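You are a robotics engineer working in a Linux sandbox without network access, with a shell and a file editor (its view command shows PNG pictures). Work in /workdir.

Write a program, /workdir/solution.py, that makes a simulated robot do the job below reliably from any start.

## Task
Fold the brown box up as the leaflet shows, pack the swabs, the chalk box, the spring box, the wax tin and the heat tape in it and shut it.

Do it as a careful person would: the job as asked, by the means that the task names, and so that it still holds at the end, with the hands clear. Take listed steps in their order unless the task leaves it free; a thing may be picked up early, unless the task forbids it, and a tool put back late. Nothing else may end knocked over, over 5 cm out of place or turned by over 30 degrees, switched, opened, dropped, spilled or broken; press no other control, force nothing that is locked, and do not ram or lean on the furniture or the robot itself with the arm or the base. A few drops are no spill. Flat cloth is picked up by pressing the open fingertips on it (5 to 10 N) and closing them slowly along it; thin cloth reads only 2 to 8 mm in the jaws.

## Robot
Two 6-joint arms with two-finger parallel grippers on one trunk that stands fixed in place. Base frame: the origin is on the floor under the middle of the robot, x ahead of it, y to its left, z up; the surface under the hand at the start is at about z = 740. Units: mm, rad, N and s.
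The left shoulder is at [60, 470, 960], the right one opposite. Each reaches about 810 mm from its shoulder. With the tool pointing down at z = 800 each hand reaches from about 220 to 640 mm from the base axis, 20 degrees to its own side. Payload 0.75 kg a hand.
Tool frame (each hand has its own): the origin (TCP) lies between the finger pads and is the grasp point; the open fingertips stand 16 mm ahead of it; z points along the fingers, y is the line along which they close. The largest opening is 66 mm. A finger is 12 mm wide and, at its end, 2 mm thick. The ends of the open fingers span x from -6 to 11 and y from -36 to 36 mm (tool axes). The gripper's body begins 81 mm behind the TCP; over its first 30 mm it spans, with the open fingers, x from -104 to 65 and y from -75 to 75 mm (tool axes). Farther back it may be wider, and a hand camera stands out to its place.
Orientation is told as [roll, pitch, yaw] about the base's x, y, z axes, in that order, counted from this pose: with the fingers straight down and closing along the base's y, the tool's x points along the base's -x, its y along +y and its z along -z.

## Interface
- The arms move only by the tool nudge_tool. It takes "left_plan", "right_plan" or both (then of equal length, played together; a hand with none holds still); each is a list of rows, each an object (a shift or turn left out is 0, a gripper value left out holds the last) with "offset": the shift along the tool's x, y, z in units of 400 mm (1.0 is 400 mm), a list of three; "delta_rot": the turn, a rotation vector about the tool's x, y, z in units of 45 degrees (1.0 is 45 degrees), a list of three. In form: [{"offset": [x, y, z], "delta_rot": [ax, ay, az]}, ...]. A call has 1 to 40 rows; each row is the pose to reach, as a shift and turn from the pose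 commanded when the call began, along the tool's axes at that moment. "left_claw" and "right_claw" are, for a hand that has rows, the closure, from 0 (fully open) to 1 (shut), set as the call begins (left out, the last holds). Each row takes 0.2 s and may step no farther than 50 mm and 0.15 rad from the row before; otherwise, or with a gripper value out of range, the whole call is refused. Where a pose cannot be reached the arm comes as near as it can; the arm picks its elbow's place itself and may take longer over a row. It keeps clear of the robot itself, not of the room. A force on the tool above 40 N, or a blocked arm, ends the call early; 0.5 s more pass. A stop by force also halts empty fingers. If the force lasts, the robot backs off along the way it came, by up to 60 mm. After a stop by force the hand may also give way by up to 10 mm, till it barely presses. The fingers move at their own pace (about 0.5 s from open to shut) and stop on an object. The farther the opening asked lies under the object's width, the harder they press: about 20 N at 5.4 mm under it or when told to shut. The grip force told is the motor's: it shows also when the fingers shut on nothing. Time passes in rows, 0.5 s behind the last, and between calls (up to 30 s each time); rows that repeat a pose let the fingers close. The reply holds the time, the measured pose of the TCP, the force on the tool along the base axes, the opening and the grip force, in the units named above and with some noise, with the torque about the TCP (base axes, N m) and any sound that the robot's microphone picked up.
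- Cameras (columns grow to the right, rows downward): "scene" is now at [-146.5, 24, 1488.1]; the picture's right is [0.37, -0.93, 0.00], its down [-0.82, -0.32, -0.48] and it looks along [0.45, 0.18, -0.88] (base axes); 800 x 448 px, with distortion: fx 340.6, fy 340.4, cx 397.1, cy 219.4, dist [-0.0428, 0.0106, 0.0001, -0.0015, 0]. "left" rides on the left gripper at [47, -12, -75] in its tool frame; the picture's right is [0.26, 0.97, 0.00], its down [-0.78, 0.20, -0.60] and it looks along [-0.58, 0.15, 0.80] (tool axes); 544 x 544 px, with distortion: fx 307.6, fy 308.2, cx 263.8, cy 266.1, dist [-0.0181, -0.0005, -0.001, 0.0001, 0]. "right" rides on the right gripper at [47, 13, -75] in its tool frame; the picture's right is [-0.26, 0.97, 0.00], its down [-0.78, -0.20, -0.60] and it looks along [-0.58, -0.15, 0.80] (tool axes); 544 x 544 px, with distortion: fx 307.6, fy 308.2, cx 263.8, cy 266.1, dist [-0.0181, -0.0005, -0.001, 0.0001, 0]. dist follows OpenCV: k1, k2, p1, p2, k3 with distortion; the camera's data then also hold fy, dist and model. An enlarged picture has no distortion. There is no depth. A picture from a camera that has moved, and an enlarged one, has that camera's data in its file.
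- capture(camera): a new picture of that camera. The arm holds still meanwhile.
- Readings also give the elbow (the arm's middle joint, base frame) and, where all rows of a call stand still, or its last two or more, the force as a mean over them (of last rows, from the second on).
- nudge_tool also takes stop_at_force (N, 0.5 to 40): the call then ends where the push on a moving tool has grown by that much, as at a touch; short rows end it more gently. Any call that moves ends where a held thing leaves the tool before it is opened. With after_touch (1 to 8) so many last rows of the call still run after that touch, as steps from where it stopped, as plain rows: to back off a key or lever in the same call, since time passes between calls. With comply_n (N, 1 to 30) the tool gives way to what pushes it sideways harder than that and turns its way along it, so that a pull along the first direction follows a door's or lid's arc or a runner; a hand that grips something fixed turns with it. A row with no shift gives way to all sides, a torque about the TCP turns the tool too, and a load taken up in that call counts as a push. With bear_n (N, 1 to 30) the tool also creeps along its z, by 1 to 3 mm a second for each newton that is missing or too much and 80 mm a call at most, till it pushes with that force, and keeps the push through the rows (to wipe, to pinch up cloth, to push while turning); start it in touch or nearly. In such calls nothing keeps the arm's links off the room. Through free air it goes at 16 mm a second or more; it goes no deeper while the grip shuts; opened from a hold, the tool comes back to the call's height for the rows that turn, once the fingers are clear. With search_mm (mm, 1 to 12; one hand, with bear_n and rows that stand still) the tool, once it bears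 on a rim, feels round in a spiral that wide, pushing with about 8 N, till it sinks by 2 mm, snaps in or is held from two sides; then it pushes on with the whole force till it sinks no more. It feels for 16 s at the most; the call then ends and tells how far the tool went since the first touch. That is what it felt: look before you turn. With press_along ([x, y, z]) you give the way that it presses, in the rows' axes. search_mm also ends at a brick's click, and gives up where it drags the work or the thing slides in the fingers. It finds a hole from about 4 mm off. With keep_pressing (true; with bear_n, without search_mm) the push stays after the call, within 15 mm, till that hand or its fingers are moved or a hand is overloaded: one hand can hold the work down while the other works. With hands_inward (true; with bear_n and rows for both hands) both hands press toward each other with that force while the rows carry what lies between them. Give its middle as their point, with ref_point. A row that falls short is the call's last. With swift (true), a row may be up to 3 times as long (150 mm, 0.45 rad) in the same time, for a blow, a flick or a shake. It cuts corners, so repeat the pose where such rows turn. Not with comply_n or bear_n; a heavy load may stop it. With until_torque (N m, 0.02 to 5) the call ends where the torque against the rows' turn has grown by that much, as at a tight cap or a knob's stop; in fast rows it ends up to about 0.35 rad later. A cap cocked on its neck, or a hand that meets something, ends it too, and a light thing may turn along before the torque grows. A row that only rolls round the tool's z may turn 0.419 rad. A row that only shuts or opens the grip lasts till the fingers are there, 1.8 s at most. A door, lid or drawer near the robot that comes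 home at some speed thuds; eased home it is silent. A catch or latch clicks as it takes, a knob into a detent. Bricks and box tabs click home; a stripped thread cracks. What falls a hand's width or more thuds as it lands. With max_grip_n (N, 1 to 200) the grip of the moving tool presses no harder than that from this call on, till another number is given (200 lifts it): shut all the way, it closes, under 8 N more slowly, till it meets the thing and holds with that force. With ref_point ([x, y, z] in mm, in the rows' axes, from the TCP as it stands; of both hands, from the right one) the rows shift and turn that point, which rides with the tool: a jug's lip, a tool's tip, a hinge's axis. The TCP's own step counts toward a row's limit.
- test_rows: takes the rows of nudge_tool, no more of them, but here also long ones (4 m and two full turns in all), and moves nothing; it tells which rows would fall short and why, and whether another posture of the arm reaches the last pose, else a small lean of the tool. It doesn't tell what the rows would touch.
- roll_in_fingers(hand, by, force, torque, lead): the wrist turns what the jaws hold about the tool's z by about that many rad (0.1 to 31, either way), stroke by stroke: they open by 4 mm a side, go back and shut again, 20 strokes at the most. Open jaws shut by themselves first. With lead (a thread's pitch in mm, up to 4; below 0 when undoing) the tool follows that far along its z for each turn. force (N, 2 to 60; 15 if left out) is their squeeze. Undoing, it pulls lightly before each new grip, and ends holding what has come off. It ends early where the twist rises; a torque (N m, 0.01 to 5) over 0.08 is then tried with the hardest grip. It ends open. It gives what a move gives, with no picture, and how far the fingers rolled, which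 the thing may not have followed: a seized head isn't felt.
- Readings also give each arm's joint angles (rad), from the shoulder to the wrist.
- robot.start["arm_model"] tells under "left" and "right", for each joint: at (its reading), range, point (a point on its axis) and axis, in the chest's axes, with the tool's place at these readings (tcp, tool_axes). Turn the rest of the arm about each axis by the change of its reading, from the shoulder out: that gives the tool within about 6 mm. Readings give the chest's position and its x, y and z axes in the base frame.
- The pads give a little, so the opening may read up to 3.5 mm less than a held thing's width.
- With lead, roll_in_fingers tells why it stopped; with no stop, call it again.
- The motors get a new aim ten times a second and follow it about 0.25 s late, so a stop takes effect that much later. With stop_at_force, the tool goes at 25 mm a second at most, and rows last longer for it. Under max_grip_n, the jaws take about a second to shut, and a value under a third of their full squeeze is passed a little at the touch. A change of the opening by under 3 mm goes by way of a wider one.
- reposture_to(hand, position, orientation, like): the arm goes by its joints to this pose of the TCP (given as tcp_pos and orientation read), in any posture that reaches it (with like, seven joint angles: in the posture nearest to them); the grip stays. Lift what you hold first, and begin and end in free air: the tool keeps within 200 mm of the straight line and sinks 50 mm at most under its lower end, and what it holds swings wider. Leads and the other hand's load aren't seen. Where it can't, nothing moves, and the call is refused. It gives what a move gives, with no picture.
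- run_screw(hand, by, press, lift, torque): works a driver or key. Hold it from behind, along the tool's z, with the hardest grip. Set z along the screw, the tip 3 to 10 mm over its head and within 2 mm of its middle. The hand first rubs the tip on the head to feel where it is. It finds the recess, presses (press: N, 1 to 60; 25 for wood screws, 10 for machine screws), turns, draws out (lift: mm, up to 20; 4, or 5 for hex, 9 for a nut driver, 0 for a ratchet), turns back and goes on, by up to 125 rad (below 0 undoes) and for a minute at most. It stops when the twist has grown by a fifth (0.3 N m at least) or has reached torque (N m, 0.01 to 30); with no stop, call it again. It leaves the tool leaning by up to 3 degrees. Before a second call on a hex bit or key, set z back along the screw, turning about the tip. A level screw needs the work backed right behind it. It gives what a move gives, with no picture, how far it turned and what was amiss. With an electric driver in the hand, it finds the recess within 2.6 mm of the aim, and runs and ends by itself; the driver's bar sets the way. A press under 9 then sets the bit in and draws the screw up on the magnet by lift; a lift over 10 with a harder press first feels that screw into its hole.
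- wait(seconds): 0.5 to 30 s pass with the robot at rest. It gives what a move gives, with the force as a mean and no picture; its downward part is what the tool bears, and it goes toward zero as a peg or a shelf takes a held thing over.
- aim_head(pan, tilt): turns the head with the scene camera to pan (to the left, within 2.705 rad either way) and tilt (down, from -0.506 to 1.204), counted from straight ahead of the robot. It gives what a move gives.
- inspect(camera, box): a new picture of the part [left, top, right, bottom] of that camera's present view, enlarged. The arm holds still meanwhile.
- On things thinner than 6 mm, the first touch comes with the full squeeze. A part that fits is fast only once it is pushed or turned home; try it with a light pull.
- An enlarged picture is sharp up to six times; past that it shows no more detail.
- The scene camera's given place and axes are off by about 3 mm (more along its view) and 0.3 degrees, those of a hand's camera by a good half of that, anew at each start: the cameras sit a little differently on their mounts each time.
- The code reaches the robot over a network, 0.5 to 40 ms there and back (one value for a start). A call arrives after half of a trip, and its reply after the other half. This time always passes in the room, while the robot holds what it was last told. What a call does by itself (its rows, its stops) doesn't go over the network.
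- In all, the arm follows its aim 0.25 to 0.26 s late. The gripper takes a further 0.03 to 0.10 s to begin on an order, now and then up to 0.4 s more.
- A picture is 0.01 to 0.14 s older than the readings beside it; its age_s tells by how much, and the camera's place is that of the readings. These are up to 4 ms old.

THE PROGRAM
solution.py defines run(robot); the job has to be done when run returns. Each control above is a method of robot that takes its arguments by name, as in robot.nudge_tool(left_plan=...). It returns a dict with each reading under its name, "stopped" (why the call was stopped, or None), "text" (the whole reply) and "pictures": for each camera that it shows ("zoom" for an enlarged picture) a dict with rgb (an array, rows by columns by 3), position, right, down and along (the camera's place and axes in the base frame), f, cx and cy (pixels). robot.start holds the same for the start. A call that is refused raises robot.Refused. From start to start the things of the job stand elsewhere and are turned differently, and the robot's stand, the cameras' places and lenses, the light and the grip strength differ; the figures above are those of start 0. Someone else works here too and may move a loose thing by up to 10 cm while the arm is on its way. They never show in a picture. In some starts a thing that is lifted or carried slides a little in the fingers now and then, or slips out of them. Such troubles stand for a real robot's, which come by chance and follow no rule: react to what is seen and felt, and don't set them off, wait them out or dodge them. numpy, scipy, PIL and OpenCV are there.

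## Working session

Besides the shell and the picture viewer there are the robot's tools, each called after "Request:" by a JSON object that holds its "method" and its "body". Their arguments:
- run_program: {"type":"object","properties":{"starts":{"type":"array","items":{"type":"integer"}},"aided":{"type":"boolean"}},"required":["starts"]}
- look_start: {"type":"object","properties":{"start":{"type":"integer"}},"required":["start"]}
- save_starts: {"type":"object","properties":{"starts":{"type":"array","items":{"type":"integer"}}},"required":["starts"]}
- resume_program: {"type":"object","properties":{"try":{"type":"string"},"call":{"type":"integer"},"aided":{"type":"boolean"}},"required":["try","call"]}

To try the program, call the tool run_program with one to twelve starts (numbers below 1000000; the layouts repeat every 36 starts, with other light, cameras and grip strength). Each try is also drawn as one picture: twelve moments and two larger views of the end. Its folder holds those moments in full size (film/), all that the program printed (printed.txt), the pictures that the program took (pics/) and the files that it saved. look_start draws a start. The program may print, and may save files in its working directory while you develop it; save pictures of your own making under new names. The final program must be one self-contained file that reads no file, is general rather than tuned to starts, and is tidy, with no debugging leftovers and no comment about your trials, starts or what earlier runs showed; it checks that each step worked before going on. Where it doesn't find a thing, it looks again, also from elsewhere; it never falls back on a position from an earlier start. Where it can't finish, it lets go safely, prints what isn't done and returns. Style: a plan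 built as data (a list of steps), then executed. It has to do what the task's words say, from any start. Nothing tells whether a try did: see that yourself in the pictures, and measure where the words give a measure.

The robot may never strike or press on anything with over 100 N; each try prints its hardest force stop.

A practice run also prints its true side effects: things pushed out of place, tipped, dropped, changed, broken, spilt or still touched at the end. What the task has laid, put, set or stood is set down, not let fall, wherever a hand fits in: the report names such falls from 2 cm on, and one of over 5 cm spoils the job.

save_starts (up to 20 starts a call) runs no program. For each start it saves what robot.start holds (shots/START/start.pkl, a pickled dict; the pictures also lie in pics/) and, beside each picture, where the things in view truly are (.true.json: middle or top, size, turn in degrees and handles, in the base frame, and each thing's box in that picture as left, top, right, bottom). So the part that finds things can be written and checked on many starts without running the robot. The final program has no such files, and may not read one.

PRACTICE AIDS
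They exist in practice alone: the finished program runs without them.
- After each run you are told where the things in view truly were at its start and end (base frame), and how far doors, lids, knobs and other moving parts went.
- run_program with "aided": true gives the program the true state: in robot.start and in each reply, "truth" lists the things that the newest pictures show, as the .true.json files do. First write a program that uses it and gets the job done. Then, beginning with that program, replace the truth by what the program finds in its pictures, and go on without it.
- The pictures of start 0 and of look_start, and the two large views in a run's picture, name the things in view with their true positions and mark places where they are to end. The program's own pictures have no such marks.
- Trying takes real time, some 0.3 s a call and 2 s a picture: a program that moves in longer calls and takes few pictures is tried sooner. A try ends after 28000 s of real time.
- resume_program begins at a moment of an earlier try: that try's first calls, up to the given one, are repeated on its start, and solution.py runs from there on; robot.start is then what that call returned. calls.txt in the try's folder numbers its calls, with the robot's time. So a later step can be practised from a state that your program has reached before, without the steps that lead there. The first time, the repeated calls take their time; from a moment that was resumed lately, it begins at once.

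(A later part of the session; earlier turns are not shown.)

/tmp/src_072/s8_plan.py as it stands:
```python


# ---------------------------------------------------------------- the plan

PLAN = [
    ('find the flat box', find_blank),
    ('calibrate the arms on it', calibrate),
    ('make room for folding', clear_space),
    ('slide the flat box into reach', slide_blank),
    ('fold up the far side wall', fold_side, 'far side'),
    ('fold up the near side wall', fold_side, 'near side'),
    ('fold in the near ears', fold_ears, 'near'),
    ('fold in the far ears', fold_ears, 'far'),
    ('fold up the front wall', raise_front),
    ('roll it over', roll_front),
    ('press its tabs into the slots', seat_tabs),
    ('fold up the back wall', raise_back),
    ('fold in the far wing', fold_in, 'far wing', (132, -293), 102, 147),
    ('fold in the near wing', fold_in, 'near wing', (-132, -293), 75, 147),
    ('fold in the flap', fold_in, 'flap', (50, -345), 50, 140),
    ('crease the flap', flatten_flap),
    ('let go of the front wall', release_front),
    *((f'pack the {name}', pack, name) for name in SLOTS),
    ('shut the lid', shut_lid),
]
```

```bash
cd /workdir; cat src/s7_things.py; cat src/s8_plan.py
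```

```text
# ---------------------------------------------------------------- finding the things

COMPASS = np.array([(cosd(a), sind(a)) for a in range(0, 360, 10)])


class Thing:
    """A thing to pack.  Boxes are known by their hue, round things by their rims; `pose` is x, y, yaw."""

    def __init__(self, name, size, hues=None, hole=None):
        self.name, self.hues, self.hole, self.pose = name, hues, hole, None
        self.length, self.width, self.height = size
        self.round = hues is None

    def outline(self, pose=None, z=0.0):
        x, y, yaw = self.pose if pose is None else pose
        ring = COMPASS if self.round else np.clip(1.6 * COMPASS, -1, 1)
        return np.c_[ring * (self.length, self.width) / 2, np.full(len(ring), z)] @ turn(Z, yaw).T + (x, y, TABLE)

    def find(self, view, area):
        """Takes the pose in which the view shows the thing inside the polygon `area`; tells whether it does."""
        low, high = area.min(0) - 50, area.max(0) + 50
        cells = np.stack(np.meshgrid(np.arange(low[0], high[0]), np.arange(low[1], high[1])), -1)
        layers = view.from_above(np.dstack([view.warm, view.green, view.light]), cells, TABLE + self.height)
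        allowed = cv2.fillConvexPoly(np.zeros(cells.shape[:2], np.uint8), (area - low).astype(np.int32), 1) > 0
        pose = (self._by_rim if self.round else self._by_hue)(view, cells, allowed, *layers.transpose(2, 0, 1))
        if pose is not None:
            yaw = 0 if self.pose is None else self.pose[2]
            self.pose = np.r_[pose[:2], yaw + (0 if self.round else wrap(pose[2] - yaw, 180))]
        return pose is not None

    def _by_hue(self, view, cells, allowed, warm, green, light):
        hue = np.degrees(np.arctan2(green, warm))
        coloured = (np.hypot(warm, green) > 0.2) & (hue > self.hues[0]) & (hue < self.hues[1]) & (light > 0.25)
        count, blobs = cv2.connectedComponents(cv2.dilate(coloured.astype(np.uint8), np.ones((7, 7))))
        found = []
        for points in (cells[coloured & (blobs == k)] for k in range(1, count)):
            if not 150 < len(points) < 4000:
                continue
            middle, sides, angle = cv2.minAreaRect(points.astype(np.float32))
            seen = np.sort(points @ COMPASS.T, axis=0)[-3]

            def errors(values, foot):
                corners = np.vstack([self.outline(values[:3], z) for z in (foot, self.height)])
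                shadow = view.on_plane(view.project(corners), TABLE + self.height)[:, :2]
                return np.r_[(shadow @ COMPASS.T).max(0) + values[3] - seen, 2 * values[3]]

            for yaw, foot in product((angle, angle + 90), (0, self.height)):      # sides in shadow show no hue
                fit = least_squares(errors, [*middle, yaw, 0], args=(foot,), loss='soft_l1', max_nfev=25)
                if map_coordinates(allowed, (fit.x[:2] - cells[0, 0])[::-1, None], order=0)[0]:
                    found.append((fit.cost, *fit.x[:3]))
        self.score = min(found)[0] if found else -1
        return np.array(min(found)[1:]) if found and min(found)[0] < 30 else None

    def _by_rim(self, view, cells, allowed, warm, green, light):
        def around(layer, radius):
            layer = cv2.GaussianBlur(layer, (0, 0), 1.2)
            return np.array([np.roll(layer, -np.round(radius * way).astype(int), (1, 0)) for way in COMPASS[::2]])

        if self.hole:
            red = light * np.exp(warm / 2)
            step = np.sort(around(red, self.hole / 2 + 3) - around(red, self.hole / 2 - 3), axis=0)
            allowed = allowed & (np.sort(around(warm, (self.hole + self.width) / 4), axis=0)[2] > 0.35)
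        else:
            step = np.sort(around(light, self.width / 2 - 3) - around(light, self.width / 2 + 2), axis=0)
            allowed = allowed & (np.sort(around(np.hypot(warm, green), self.width / 2 - 3), axis=0)[-2] < 0.25)
        score = step[1:10].mean(0) * allowed
        self.score = score.max()
        return np.r_[cells[score > 0.9 * score.max()].mean(0), 0] if score.max() > 0.11 else None


def things_to_pack():
    things = (Thing('swabs', (85, 34, 20), hues=(90, 150)), Thing('chalk box', (62, 40, 18), hues=(14.5, 45)),
              Thing('spring box', (55, 40, 20), hues=(-45, -10)), Thing('wax tin', (50, 50, 20)),
              Thing('heat tape', (52, 52, 19), hole=24))
    return {thing.name: thing for thing in things}


def survey(job):
    """Views of the whole table: first from the head, then from the left hand at several places."""
    for arm in job.arms:
        job.park(arm)
    for right, left in ((-150, 400), (-560, 0)):
        yield job.close_up(block((250, 720), (right, left), (TABLE, TABLE)))
    for y in (300, 160, 40):
        place = np.array([370, y, TABLE + 210])
        job.left.travel(place, downward(bearing(job.left, place)), width=OPEN)
        yield job.look(job.left)


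def find_things(job, *names):
    """Searches the table for the things."""
    missing = [job.things[name] for name in names]
    for view in survey(job):
        missing = [thing for thing in missing if not thing.find(view, job.table)]
        if not missing:
            return
    raise Failed(f'the {missing[0].name} is nowhere to be seen')


def spot_nearby(job, arm, thing):
    """Looks for the thing about where it was, from the hand and else from the head."""
    area = thing.pose[:2] + 120 * COMPASS
    return (thing.find(job.look(arm), area)
            or thing.find(job.close_up(np.c_[area, np.full(len(area), TABLE)]), area))


# ---------------------------------------------------------------- carrying the things

SLOTS = {'swabs': (-5, 22, -82), 'chalk box': (56, 31, 0), 'spring box': (-48, -49, -90), 'wax tin': (36, -48, -75),
         'heat tape': (-60, 25, 0)}
GRIPS = [(tilt, flip) for tilt in (0, 12, 22, 30, 37) for flip in (0, 180)]
GRIP_DEPTH = 7
Load = namedtuple('Load', 'thing grip outline')


def holding(pose, grip, up=0, back=0):
    """The hand's pose with this grip on a thing at the pose; or `up` above it, or `back` along the fingers."""
    (x, y, yaw), (tilt, flip) = pose, grip
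    rot = downward(yaw + flip, tilt, yaw)
    return (x, y, TABLE + 11 + tilt / 25 + up) - back * rot[:, 2], rot


def effort(arm, pose, grip, walls, in_slot=False):
    """How hard it is for the arm to take a thing from the pose or to set it down there."""
    low = arm.posture(*holding(pose, grip))
    high = None if low is None else arm.posture(*holding(pose, grip, up=70))
    if high is None:
        return np.inf
    hull = arm.hull_at(low)
    room = min(room_around(hull), walls.query(hull[BODY] if in_slot else hull)[0].min() - 12)
    return np.exp(6 * (0.7 - high[2])) + (low[5] / 2.4) ** 6 + low[3] ** 4 / 4 + max(0, 10 - room) / 2


def plan_carry(job, thing, goals, into_box):
    """The easiest arm, grip and turn of the grip about the thing that take it to one of the goals, and that goal."""
    best, plan, walls = 9, None, cKDTree(job.box.surface())
    for arm in job.arms:
        arm.work_with(z=-GRIP_DEPTH)
        for grip in GRIPS[:8] if into_box else GRIPS:
            cost, twist = min((effort(arm, thing.pose + twist * Z, grip, walls) + grip[0] / 25, twist)
                              for twist in range(0, 360, 15 if thing.round else 180))
            for price, goal in goals:
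                total = cost + price + (cost + price < best and effort(arm, goal, grip, walls, into_box))
                if total < best:
                    best, plan = total, (arm, grip, twist, goal)
    return plan


class Space:
    """The room on the table for a thing, between the other things and the points `taken`."""

    def __init__(self, job, thing, taken):
        others = [other.outline() for other in job.things.values() if other is not thing and other.pose is not None]
        self.job, self.thing, self.taken = job, thing, cKDTree(np.vstack([taken, *others])[:, :2])

    def room(self, pose):
        outline = self.thing.outline(pose)[:, :2]
        to_edge = min(cv2.pointPolygonTest(self.job.table, tuple(point), True) for point in outline[::2])
        return min(self.taken.query(outline)[0].min(), to_edge + 8, 45)

    def free_places(self):
        """Poses with room for the fingers too, each with a price for being far off or cramped."""
        places = []
        for spot in block((290, 590), (-150, 330), (0, 0)):
            distance = min(norm((spot - shoulder)[:2]) for shoulder in SHOULDER.values())
            for pose in (spot + bearing(arm, spot) * Z for arm in self.job.arms):
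                room = self.room(pose)
                if room > 26:
                    places.append((distance / 150 - room / 25, tuple(pose)))
        return sorted(places)

    def best_slide(self, heading):
        """The free way back against the heading that gains most in nearness and room."""
        start, ways = self.thing.pose, []
        for angle in range(-75, 76, 15):
            for length in range(10, 101, 10):
                way = -length * turn(Z, heading + angle)[:, 0]
                room = self.room(start + way)
                if room < 8:
                    break
                ways.append((length * cosd(angle) + 3 * min(room, 28), tuple(way)))
        check(ways, f'there is no room to move the {self.thing.name}')
        return np.array(max(ways)[1])


def take(job, thing, goals, into_box=False):
    """Picks the thing up with a grip that suits one of the goals.  Returns arm, grip and goal, or None if none does."""
    for _ in range(4):
        plan, before = plan_carry(job, thing, goals, into_box), thing.pose
        if not plan:
            return None
        arm, grip, twist, goal = plan
        job.park(job.other(arm))
        arm.travel(*holding(thing.pose + twist * Z, grip, back=75), width=OPEN)
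        if not spot_nearby(job, arm, thing):
            find_things(job, thing.name)
        elif norm(thing.pose - before) < 18:
            pose = thing.pose + twist * Z
            arm.approach(holding(pose, grip, back=25), holding(pose, grip), width=thing.width + 16, speed=70)
            arm.stay(width=0)
            tcp, rot = forward(arm.name, arm.q + arm.offsets)
            if not abs(arm.width - thing.width) < 6:
                arm.stay(width=OPEN)
            arm.move(holding(pose, grip, up=65), speed=80)
            if abs(arm.width - thing.width) < 6:
                arm.load, thing.pose = Load(thing, grip, (thing.outline() - tcp) @ rot), None
                return arm, grip, goal
    raise Failed(f'the {thing.name} cannot be picked up')


def set_down(arm, pose, level):
    """Lowers the held thing onto a surface `level` above the table and lets go."""
    thing, grip, _ = arm.load
    check(abs(arm.width - thing.width) < 6, f'the {thing.name} has slipped from the fingers')
    arm.approach(holding(pose, grip, up=65), holding(pose, grip, up=level + 24))
    arm.move(holding(pose, grip, up=level - 1.5), speed=30, push=-2 * Z)
    held = abs(arm.width - thing.width) < 6
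    arm.stay(width=thing.width + 9)
    arm.load, thing.pose = None, np.array(pose, float)
    arm.move(holding(pose, grip, up=8, back=70), speed=80, push=0 * Z)
    check(held, f'the {thing.name} has slipped from the fingers')


def draw_nearer(job, thing):
    """Slides a thing that no grip reaches toward an arm, with the fingertips on its top."""
    before = thing.pose
    arm = job.left if norm((before - SHOULDER['left'])[:2]) < 718 else job.right
    heading = bearing(arm, before)
    rot = downward(heading, 42, heading)
    job.park(job.other(arm))
    arm.work_with()
    arm.travel(np.r_[before[:2], TABLE + 30] - 60 * rot[:, 2], rot, width=OPEN)
    if spot_nearby(job, arm, thing) and norm(thing.pose - before) < 18:
        way = Space(job, thing, job.box.surface()).best_slide(heading)
        arm.stay(width=14)
        arm.press(np.r_[thing.pose[:2], TABLE + thing.height + 3], rot, 6)
        arm.shift(way, push=arm.push + 2 * unit(way), speed=45)
        arm.accept_place()
        arm.shift(20 * Z - 60 * rot[:, 2], push=0 * Z)
        thing.pose = thing.pose + way
    find_things(job, thing.name)


def put_aside(job, thing, taken):
    """Moves the thing to a free place on the table that is easy to reach."""
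    plan = take(job, thing, Space(job, thing, taken).free_places())
    if not plan:
        return draw_nearer(job, thing)
    arm, grip, goal = plan
    arm.travel(*holding(goal, grip, up=65))
    set_down(arm, goal, 0)


def unload(job, arm):
    """Sets what the hand still holds down on a free place of the table."""
    thing, grip, _ = arm.load
    if abs(arm.width - thing.width) < 6:
        arm.work_with(z=-GRIP_DEPTH)
        places = [(price, np.add(place, twist * Z)) for price, place in Space(job, thing, job.box.surface()).free_places()
                  for twist in (0, 180)]
        check(places, f'there is no room for the {thing.name}')
        walls = cKDTree(job.box.surface())
        goal = min(places, key=lambda option: option[0] + effort(arm, option[1], grip, walls))[1]
        arm.travel(*holding(goal, grip, up=65))
        set_down(arm, goal, 0)
    arm.load = None


def swept_area(job):
    """Points on the table that the box and the left fingers will pass over while it is folded."""
    stations, (x, y, _) = [job.box.pose, (*SIDES_POSE[:2], job.box.pose[2]), SIDES_POSE], job.packing_pose
    points = [Box(pose).rims()[::4] for a, b in zip(stations, stations[1:]) for pose in np.linspace(a, b, 9)]
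    return np.vstack(points + [block((x - 130, x + 125), (-300, y + 115), (0, 0))])


def clear_space(job):
    """Moves those things aside that lie where the box is to be folded."""
    find_things(job, *job.things)
    taken = swept_area(job)
    near = cKDTree(taken[:, :2])
    for _ in range(5):
        in_way = [thing for thing in job.things.values() if near.query(thing.outline()[:, :2])[0].min() < 15]
        if not in_way:
            return
        for thing in sorted(in_way, key=lambda thing: -thing.pose[1]):
            put_aside(job, thing, taken)
        find_things(job, *job.things)
    raise Failed('things lie in the way')


def pack(job, name):
    """Sets the thing into its slot in the box; first nearer on the table, if no one grip suits both places."""
    thing, (x, y, yaw) = job.things[name], SLOTS[name]

    def slot(twist):
        return np.r_[job.box.at(x, y)[:2], job.box.pose[2] + yaw + twist]

    restore_place(job)
    if thing.pose is None:
        find_things(job, name)
    for _ in range(6):
        plan = take(job, thing, [(0, slot(0)), (0, slot(180))], into_box=True)
        if plan:
            break
        put_aside(job, thing, job.box.surface())
    check(plan, f'there is no way to pack the {name}')
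    arm, grip, twist = *plan[:2], plan[2][2] - slot(0)[2]
    hover(job, arm, lambda: holding(slot(twist), grip, up=70), width=None)
    set_down(arm, slot(twist), CARD)
    if not spot_nearby(job, arm, thing):
        find_things(job, name)
    check(norm(thing.pose[:2] - slot(0)[:2]) < 14, f'the {name} does not lie in its place')


# ---------------------------------------------------------------- the plan

ATTEMPTS = 4
Step = namedtuple('Step', 'text action arguments panels', defaults=((), ()))      # `panels` are those that it bends


def fold_step(text, action, panel):
    return Step(f'{text} the {panel}', action, (panel,), (panel,))


PLAN = [
    Step('find the flat box and calibrate the arms on it', calibrate),
    Step('make room for folding', clear_space),
    Step('slide the flat box into reach', slide_blank),
    fold_step('fold up', fold_side, 'far side'),
    fold_step('fold up', fold_side, 'near side'),
    fold_step('square', square_up, 'near side'),
    fold_step('fold in', fold_ear, 'near back ear'),
    fold_step('fold in', fold_ear, 'near front ear'),
    fold_step('square', square_up, 'far side'),
    fold_step('fold in', fold_ear, 'far back ear'),
    fold_step('fold in', fold_ear, 'far front ear'),
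    Step('fold up the front wall', raise_front, (), FRONT),
    Step('roll it over', roll_front, (), FRONT),
    Step('press its tabs into the slots', seat_tabs, (), FRONT),
    Step('fold up the back wall', raise_back, (), BACK),
    Step('fold in the far wing', fold_in, ('far wing', (132, -293), 121, 158, 86), (*BACK, 'far wing')),
    Step('fold in the near wing', fold_in, ('near wing', (-132, -293), 75, 110, 50), (*BACK, 'near wing')),
    Step('fold in the flap', fold_in, ('flap', (50, -345), 50, 140, 60), BACK),
    Step('crease the flap', flatten_flap, (), BACK),
    Step('let go of the front wall', release_front),
    *(Step(f'pack the {name}', pack, (name,)) for name in SLOTS),
    Step('shut the lid', shut_lid, (), BACK[:2]),
]


def stand_back(job):
    """Lets go of everything safely and parks both arms."""
    for arm in (job.busy, job.other(job.busy)):
        with suppress(Failed):
            arm.draw_back()
    for arm in sorted(job.arms, key=lambda hand: bool(hand.load)):
        if arm.load:
            unload(job, arm)
        job.park(arm)


def carry_out(job, step):
    """Does a step; after a failure it stands back, looks at the box anew and tries again."""
    for attempt in range(ATTEMPTS):
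        try:
            if attempt:
                stand_back(job)
            if attempt and job.box:
                job.track(unknown=step.panels)
            return step.action(job, *step.arguments)
        except Failed as failure:
            print(f'Could not {step.text}: {failure}.')
    raise Failed(step.text)


def run(robot):
    job = Job(robot)
    for number, step in enumerate(PLAN):
        try:
            carry_out(job, step)
        except Failed:
            with suppress(Failed):
                stand_back(job)
            print('Not done:', '; '.join(step.text for step in PLAN[number:]) + '.')
            return
    print('Done: the box is folded, packed and shut.')
```

```bash
cd /workdir; cat src/s1_kin.py src/s2_arm.py
```

```text
"""Folds the mailer box, packs the five things into it and shuts it (units: mm, degrees, N, s)."""
import re
from collections import namedtuple
from contextlib import suppress
from itertools import product

import cv2
import numpy as np
from scipy.ndimage import map_coordinates
from scipy.optimize import least_squares
from scipy.spatial import cKDTree
from scipy.spatial.transform import Rotation

TABLE = 740.0
X, Y, Z = np.eye(3)


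class Failed(Exception):
    """A step did not have the effect that it should have."""


class Unreachable(Failed):
    """No posture of the arm gives the pose."""


def check(holds, complaint):
    if not holds:
        raise Failed(complaint)


# ---------------------------------------------------------------- geometry

def sind(a):
    return np.sin(np.radians(a))


def cosd(a):
    return np.cos(np.radians(a))


def norm(v):
    return float(np.linalg.norm(v))


def unit(v):
    return np.asarray(v, float) / norm(v)


def wrap(angle, period=360):
    return (angle + period / 2) % period - period / 2


def exp_rot(vector):
    return cv2.Rodrigues(np.asarray(vector, float))[0]


def log_rot(matrix):
    return Rotation.from_matrix(matrix).as_rotvec()


def turn(axis, degrees):
    return exp_rot(np.radians(degrees) * np.asarray(axis, float))


def frame(z, y):
    """Tool axes with the fingers along z that close along (about) y."""
    z = unit(z)
    x = unit(np.cross(y, z))
    return np.array([x, np.cross(z, x), z]).T


# ---------------------------------------------------------------- kinematics (joints in rad)

SIDE = {'left': -1, 'right': 1}
SHOULDER = {'left': np.array([60., 470, 960]), 'right': np.array([60., -470, 960])}
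UPPER_ARM, FOREARM, HAND = np.array([60., 0, 300]), 300.0, 199.7
JOINT_LOW = np.array([-0.9, -1.815, 0.3, -3.054, -1.8326, -3.054])
JOINT_HIGH = np.array([1.6, 1.2217, 3.0, 3.054, 2.199, 3.054])
LINK_MASSES = [(1, (20.7, 0, 226.5), 0.79), (2, (0, 0, 105.7), 0.32), (3, (0, 0, -48.7), 0.41),
               (4, (0, 0, 46.7), 0.115), (5, (-20, 0, 110), 0.6)]
FINGERS_DOWN = np.diag([-1., 1, -1])


def links(hand, q):
    """For each joint a point on its axis, the axis, and the axes of the link behind it."""
    point, rot, out = SHOULDER[hand], np.eye(3), []
    roll = SIDE[hand] * Z
    for angle, axis, link in zip(q, (roll, Y, Y, roll, Y, roll), (0 * Z, 0 * Z, UPPER_ARM, FOREARM * Z, 0 * Z, 0 * Z)):
        point = point + rot @ link
        rot = rot @ exp_rot(axis * angle)
        out.append((point, rot @ axis, rot))
    return [np.array(part) for part in zip(*out)]


def forward(hand, q):
    points, _, rots = links(hand, q)
    return points[5] + rots[5][:, 2] * HAND, rots[5]


def jacobian(hand, q, lever=0 * Z):
    """Jacobian of the point that lies at `lever` (tool axes) from the TCP."""
    points, axes, rots = links(hand, q)
    return np.vstack([np.cross(axes, points[5] + rots[5] @ (HAND * Z + lever) - points).T, axes.T])


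def inverse(hand, tcp, rot):
    """The elbow-up posture with little forearm roll that reaches the pose, or None."""
    wrist = tcp - rot[:, 2] * HAND - SHOULDER[hand]
    far, upper, side = norm(wrist), norm(UPPER_ARM), SIDE[hand]
    if not 50 < far < upper + FOREARM - 0.5:
        return None
    waist, kink = np.arctan2(wrist[1], wrist[0]), np.arctan2(UPPER_ARM[0], UPPER_ARM[2])
    lean = np.arctan2(norm(wrist[:2]), wrist[2]) - np.arccos((upper**2 + far**2 - FOREARM**2) / (2 * upper * far))
    bend = np.pi - np.arccos((upper**2 + FOREARM**2 - far**2) / (2 * upper * FOREARM))
    m = (exp_rot(Z * waist) @ exp_rot(Y * (lean + bend))).T @ rot
    flip = 1 if m[0, 2] > -0.3 * abs(m[1, 2]) else -1
    q = np.array([side * waist, lean - kink, bend + kink, side * np.arctan2(flip * m[1, 2], flip * m[0, 2]),
                  flip * np.arccos(np.clip(m[2, 2], -1, 1)), side * np.arctan2(flip * m[2, 1], -flip * m[2, 0])])
    return q if np.all(q >= JOINT_LOW) and np.all(q <= JOINT_HIGH) else None


def gravity_torque(hand, q):
    points, axes, rots = links(hand, q)
    torque = np.zeros(6)
    for k, centre, mass in LINK_MASSES:
        arm = points[k] + rots[k] @ centre - points[:k + 1]
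        torque[:k + 1] += (np.cross(arm, -9.81e-3 * mass * Z) * axes[:k + 1]).sum(1)
    return torque


# ---------------------------------------------------------------- moving

FINGERTIPS = np.array([3.8, 0, 15.3])                    # middle of the fingers' ends, tool axes
OPEN = 66.0
GIVE = np.radians([0.9, 0.22, 0.25, 0.5, 0.6, 1.1])      # how far a joint yields to 1 N m from outside
SAG = np.radians([0, 0.175, 0.14, 0.6, 0.7, 0.5])        # ... and to 1 N m of the arm's weight
LAG = np.radians([0.1, 0.25, 0.22, 0.2, 0.26, 0.25])     # how far friction leaves it behind
LAG_BY_LOAD = np.radians([0, 0.09, 0.1, 0, 0, 0])
ROW_TIME = 0.2


def block(*spans):
    """Points that fill a block."""
    return np.stack(np.meshgrid(*[np.linspace(a, b, 2 + int((b - a) / 22)) for a, b in spans]), -1).reshape(-1, 3)


HULL = np.vstack([block((-1, 9), (-35, 35), (-5, 15)), block((-20, 20), (-52, 52), (-60, -25)),
                  block((-33, 22), (-75, 75), (-108, -80)), block((-110, -35), (-25, 25), (-135, -92)),
                  block((40, 65), (-25, 25), (-92, -70)), block((-35, 35), (-35, 35), (-230, -120))])
BODY = np.flatnonzero(HULL[:, 2] < -65)                   # the hull without the fingers


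def room_around(points):
    """The least distance of the points from the robot's base plate and from the leaflet."""
    x, y, z = points.T
    return min(np.maximum(x - 192, z - 845).min(), np.maximum(615 + 0.3 * (z - TABLE) - x, y - 110).min())


def eased(postures, times):
    """Resamples a joint path to rows that speed up and slow down gently."""
    count = int(np.ceil(times[-1] / ROW_TIME + 2.6))
    k = np.arange(count)
    speed = np.minimum(1, np.minimum((k + 1) / 2, ((count - k) / 4.2) ** 1.5))
    when = np.cumsum(speed) / speed.sum() * times[-1]
    return list(np.array([np.interp(when, times, joint) for joint in np.transpose(postures)]).T)


class Arm:
    """One soft arm.  Poses are those of the working point, which lies at `point` from the fingertips."""

    def __init__(self, rig, name, reply):
        self.rig, self.name = rig, name
        self.offsets, self.tips = np.zeros(6), FINGERTIPS
        self.camera = CAMERA_PLACE[name], CAMERA_AXES[name]
        self.point, self.push, self.load = np.zeros(3), np.zeros(3), None
        self.heading, self.run, self.bias, self.trim = np.zeros(6), np.zeros(6), np.zeros((2, 6)), np.zeros(6)
        self.read(reply)
        self.lose_aim()
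        self.give_up_aim()

    def read(self, reply):
        q = np.array(reply[self.name + '_joint angles'])[[0, 1, 3, 4, 5, 6]]
        told = Rotation.from_euler('xyz', reply[self.name + '_orientation']).as_matrix() @ FINGERS_DOWN
        # The angles are rounded more coarsely than the pose, so the pose refines them.
        tcp, rot = forward(self.name, q)
        weights = np.r_[8, 8, 8, 1500, 1500, 1500]
        gap = np.r_[reply[self.name + '_tcp_pos'] - tcp, log_rot(told @ rot.T)] * weights
        slope = jacobian(self.name, q) * weights[:, None]
        self.q = q + np.linalg.solve(slope.T @ slope + 1500**2 * np.eye(6), slope.T @ gap)
        self.force, self.width = np.array(reply[self.name + '_force']), reply[self.name + '_width']
        load = jacobian(self.name, q).T @ np.r_[self.force / 1000, reply[self.name + '_torque']]
        self.strain = -GIVE * load - SAG * gravity_torque(self.name, q)

    def lose_aim(self):
        """After a stop the robot aims at the pose of that moment; the motors' strain tells about where that was."""
        self.sent, self.lost = forward(self.name, self.q + self.strain), True

    def give_up_aim(self):
        self.goal, self.order = self.q, self.q + self.strain
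        self.heading, self.push, self.trim = np.zeros(6), np.zeros(3), np.zeros(6)

    def regain_aim(self):
        """Makes the robot's aim known again; only in free air."""
        tcp, rot = self.sent = forward(self.name, self.order)
        angles = Rotation.from_matrix(rot @ FINGERS_DOWN).as_euler('xyz')
        self.rig.call('reposture_to', hand=self.name, position=tcp.tolist(), orientation=angles.tolist(),
                      like=np.insert(self.order, 2, 0).tolist())
        self.lost = False

    def work_with(self, y=0.0, z=0.0):
        self.point = np.array([0, y, z], float)

    def pose_at(self, q):
        tcp, rot = forward(self.name, q + self.offsets)
        return tcp + rot @ (self.tips + self.point), rot

    @property
    def pose(self):
        return self.pose_at(self.q)

    @property
    def aim(self):
        return self.pose_at(self.goal)

    def hull_at(self, q):
        tcp, rot = forward(self.name, q + self.offsets)
        return tcp + (np.vstack([HULL, self.load.outline]) if self.load else HULL) @ rot.T

    def camera_at(self, q):
        tcp, rot = forward(self.name, q + self.offsets)
        return tcp + rot @ self.camera[0], rot @ self.camera[1]

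    def posture(self, place, rot):
        q = inverse(self.name, place - rot @ (self.tips + self.point), rot)
        if q is None or np.any(q - self.offsets < JOINT_LOW) or np.any(q - self.offsets > JOINT_HIGH):
            return None
        return q - self.offsets

    def _posture_near(self, place, rot, last):
        """The next posture along a path; damped, so that the forearm does not spin at a straight wrist."""
        weights, q = np.r_[1, 1, 1, 60, 60, 60], last
        for _ in range(3):
            now, axes = self.pose_at(q)
            slope = jacobian(self.name, q + self.offsets, self.tips + self.point) * weights[:, None]
            damping = np.diag([0.3, 0.3, 0.3, 0.1 + 150 * np.exp(-(q[4] / 0.3) ** 2), 0.1, 0.1])
            gap = np.r_[place - now, log_rot(rot @ axes.T)] * weights
            q = q + np.linalg.solve(slope.T @ slope + damping, slope.T @ gap - damping @ (q - last))
        if norm(gap[:3]) > 1 or np.any(q < JOINT_LOW) or np.any(q > JOINT_HIGH):
            raise Unreachable(f'the {self.name} hand cannot reach {np.round(place)}')
        return q

    def _order_for(self, q, push):
        """The angles to ask for, so that the arm comes to rest at q and pushes with `push`."""
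        step, self.goal = q - self.goal, q
        self.run = np.where(step * self.run < 0, step, self.run + step)
        self.heading = np.clip(self.heading + step / np.radians(0.06), -1, 1)
        if max(norm(push), norm(self.push)) > 14:
            self.heading = np.zeros(6)
        weight, share = gravity_torque(self.name, q), (1 + self.heading) / 2
        load = jacobian(self.name, q, self.tips + self.point)[:3].T @ push / 1000
        return (q - SAG * weight + self.heading * (LAG + LAG_BY_LOAD * np.abs(weight)) + GIVE * load
                + share * self.bias[1] + (1 - share) * self.bias[0] + self.trim)

    def _play(self, path, width=None, push=None, grip=None):
        push, poses = self.push if push is None else np.asarray(push, float), []
        self.rig.busy = self
        for row, q in enumerate(path, 1):
            before = self.order
            self.order = self._order_for(q, self.push + (push - self.push) * min(1, row / min(3, len(path))))
            (a, rot_a), (b, rot_b) = forward(self.name, before), forward(self.name, self.order)
            parts = int(1 + max(norm(b - a) / 47, norm(log_rot(rot_a.T @ rot_b)) / 0.143))
            poses += [forward(self.name, before + (self.order - before) * k / parts) for k in range(1, parts + 1)]
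        options = {} if grip is None else {'max_grip_n': grip}
        if width is not None:
            options[self.name + '_claw'] = float(np.clip(1 - width / OPEN, 0, 1))
        self._send(poses, **options)
        self.push = push

    def _send(self, poses, **options):
        """Plays poses of the TCP as rows.  Goes on where the jaws lose a thing: the caller checks their width."""
        while poses:
            (start, axes), rows = self.sent, []
            for tcp, rot in poses[:40]:
                if norm(log_rot(axes.T @ rot)) > 2.9:
                    break
                self.sent = tcp, rot
                rows.append({'offset': (axes.T @ (tcp - start) / 400).tolist(),
                             'delta_rot': (log_rot(axes.T @ rot) / (np.pi / 4)).tolist()})
            stop = self.rig.call('nudge_tool', **{self.name + '_plan': rows}, **options)['stopped']
            poses, options = poses[len(rows) if not stop else self._restore(stop, len(poses)):], {}

    def _restore(self, stop, count):
        """Gives the other arm back the aim that a stop took from it; returns how many rows are done."""
        other = self.rig.other(self)
        other._send([forward(other.name, other.order)] * 2)
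        row = re.search(r'row (\d+)', stop)
        return max(0, min(int(row[1]) if row else count, count) - 2)

    def _learn(self):
        """Learns from a move through free air how far each joint lags in each direction."""
        error = self.goal - self.q + self.trim
        for joint in np.flatnonzero((np.abs(self.run) > 0.03) & (np.abs(error) < 0.015) & (not self.lost)):
            self.bias[int(self.run[joint] > 0), joint] += 0.3 * error[joint]

    def move(self, *poses, speed=60, spin=30, **options):
        """Goes straight through the poses.  Options: width of the jaws, their grip, and the push to keep."""
        postures, times = [self.goal], [0]
        start, axes = self.aim
        for place, rot in poses:
            shift, twist = place - start, log_rot(axes.T @ rot)
            parts = int(1 + max(norm(shift) / 8, np.degrees(norm(twist)) / 2.5))
            for k in range(1, parts + 1):
                postures.append(self._posture_near(start + shift * k / parts, axes @ exp_rot(twist * k / parts),
                                                   postures[-1]))
                times.append(times[-1] + max(norm(shift) / parts / speed, np.degrees(norm(twist)) / parts / spin,
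                                             np.abs(postures[-1] - postures[-2]).max() / 0.8, 1e-4))
            start, axes = place, rot
        self._play(eased(postures, times), **options)

    def stay(self, **options):
        """Changes the jaws or the push without moving."""
        self._play([self.goal] * 2, **options)

    def _way_to(self, q):
        """Postures that lead to q, with the arm raised at the shoulder as far as it takes to keep clear."""
        obstacles, ways = cKDTree(self.rig.obstacles(self)), []

        def room(posture):
            hull = self.hull_at(posture)
            return min(obstacles.query(hull, distance_upper_bound=30)[0].min(), hull[:, 2].min() - TABLE,
                       room_around(hull) + 15, 30)

        shares = np.linspace(0, 1, 17)
        for rise in np.arange(0, 0.5, 0.08):
            way = self.goal + np.outer(0.5 - cosd(180 * shares) / 2, q - self.goal)
            way[:, 1] -= rise * np.minimum(1, 1.5 * sind(180 * shares))
            rooms = [room(posture) for posture in way]
            if min(rooms) > min(rooms[0], rooms[-1]) - 4:
                return way
            ways.append((min(rooms), way))
        return max(ways, key=lambda option: option[0])[1]

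    def swing(self, q, **options):
        """Goes to a posture by the joints, through free air."""
        if self.lost:
            self.regain_aim()
        way = self._way_to(q)
        poses = [forward(self.name, posture) for posture in way]
        times = [max(norm(b[0] - a[0]) / 220, norm(log_rot(a[1].T @ b[1])) / 0.68, np.abs(step).max() / 0.8, 1e-4)
                 for a, b, step in zip(poses, poses[1:], np.diff(way, axis=0))]
        self.trim = np.zeros(6)
        self._play(eased(way, np.cumsum([0] + times)), push=0 * Z, **options)
        self._learn()

    def travel(self, place, rot, **options):
        q = self.posture(place, rot)
        if q is None:
            raise Unreachable(f'the {self.name} hand cannot reach {np.round(place)}')
        self.swing(q, **options)

    def approach(self, *poses, **options):
        """Like move, but through free air and to the millimetre."""
        self.move(*poses, **options)
        self._learn()
        self.settle()

    def settle(self):
        """Makes up for what the arm has stayed short or gone too far."""
        for _ in range(2):
            if norm(self.pose[0] - self.aim[0]) < 1.5 or norm(self.force) > 25:
                break
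            error = np.clip(self.goal - self.q, -0.015, 0.015)
            back = (error * self.heading <= 0) & (np.abs(error) > 0.002)
            self.heading = np.where(back, np.sign(error), self.heading)
            self.trim = np.where(back, -0.6 * error, self.trim + 0.7 * error)
            self.stay()

    def press(self, place, rot, force):
        """Sets the working point down at the place and pushes down on it."""
        self.approach((place + 4 * Z, rot), speed=45)
        self.move((place - Z, rot), speed=15, push=-force * Z)
        self.accept_place()
        if not force - 3 < self.force[2] < force + 6:
            self.stay(push=self.push - Z * np.clip(force - self.force[2], 0, 8))

    def accept_place(self):
        """Takes the place where the working point has been stopped as its aim."""
        self.goal = self._posture_near(self.pose[0], self.aim[1], self.goal)

    def shift(self, by, **options):
        place, rot = self.aim
        self.move((place + by, rot), **options)

    def draw_back(self):
        """Stops pushing, lets go of card and draws the hand back along its fingers."""
        self.work_with()
        self.goal = self.q
        with suppress(Unreachable):
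            self.shift(3 * Z, push=0 * Z)
            if 1 < self.width < 26 and not self.load:
                self.stay(width=40, grip=200)
            self.shift(10 * Z - 60 * self.aim[1][:, 2], grip=200)


class Rig:
    """The robot: two arms and the cameras."""

    def __init__(self, robot):
        self.robot, self.sounds = robot, ''
        self.left, self.right = self.arms = [Arm(self, name, robot.start) for name in ('left', 'right')]
        self.head_error, self.busy = np.zeros(6), self.right

    def other(self, arm):
        return self.left if arm is self.right else self.right

    def call(self, control, **arguments):
        try:
            reply = getattr(self.robot, control)(**arguments)
        except self.robot.Refused as refusal:
            raise Failed(f'{control} was refused: {refusal}') from None
        if 'left_tcp_pos' in reply:
            self.sounds += ' '.join(re.findall('heard:(.*)', reply['text']))
            for arm in self.arms:
                arm.read(reply)
            stop = reply['stopped'] or ('out of reach' if 'out of reach' in reply['text'] else None)
            for arm in self.arms if stop else ():
                arm.lose_aim()
            if stop and 'left the tool' not in stop:
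                for arm in self.arms:
                    arm.give_up_aim()
                raise Failed(f'a move ended early: {stop}')
        return reply

    def wait(self, seconds):
        self.call('wait', seconds=seconds)

    def look(self, arm=None, part=None):
        """A View from the arm's camera or else the head's; `part` of the picture is enlarged."""
        camera = arm.name if arm else 'scene'
        if part is None:
            picture = self.call('capture', camera=camera)['pictures'][camera]
        else:
            picture = self.call('inspect', camera=camera, box=[int(v) for v in part])['pictures']['zoom']
        view = View(picture, camera, arm.q if arm else None)
        self.place_camera(view)
        return view

    def place_camera(self, view):
        if view.camera == 'scene':
            view.place = view.given[0] + self.head_error[:3]
            view.axes = exp_rot(np.radians(self.head_error[3:])) @ view.given[1]
        else:
            view.place, view.axes = getattr(self, view.camera).camera_at(view.joints)
```

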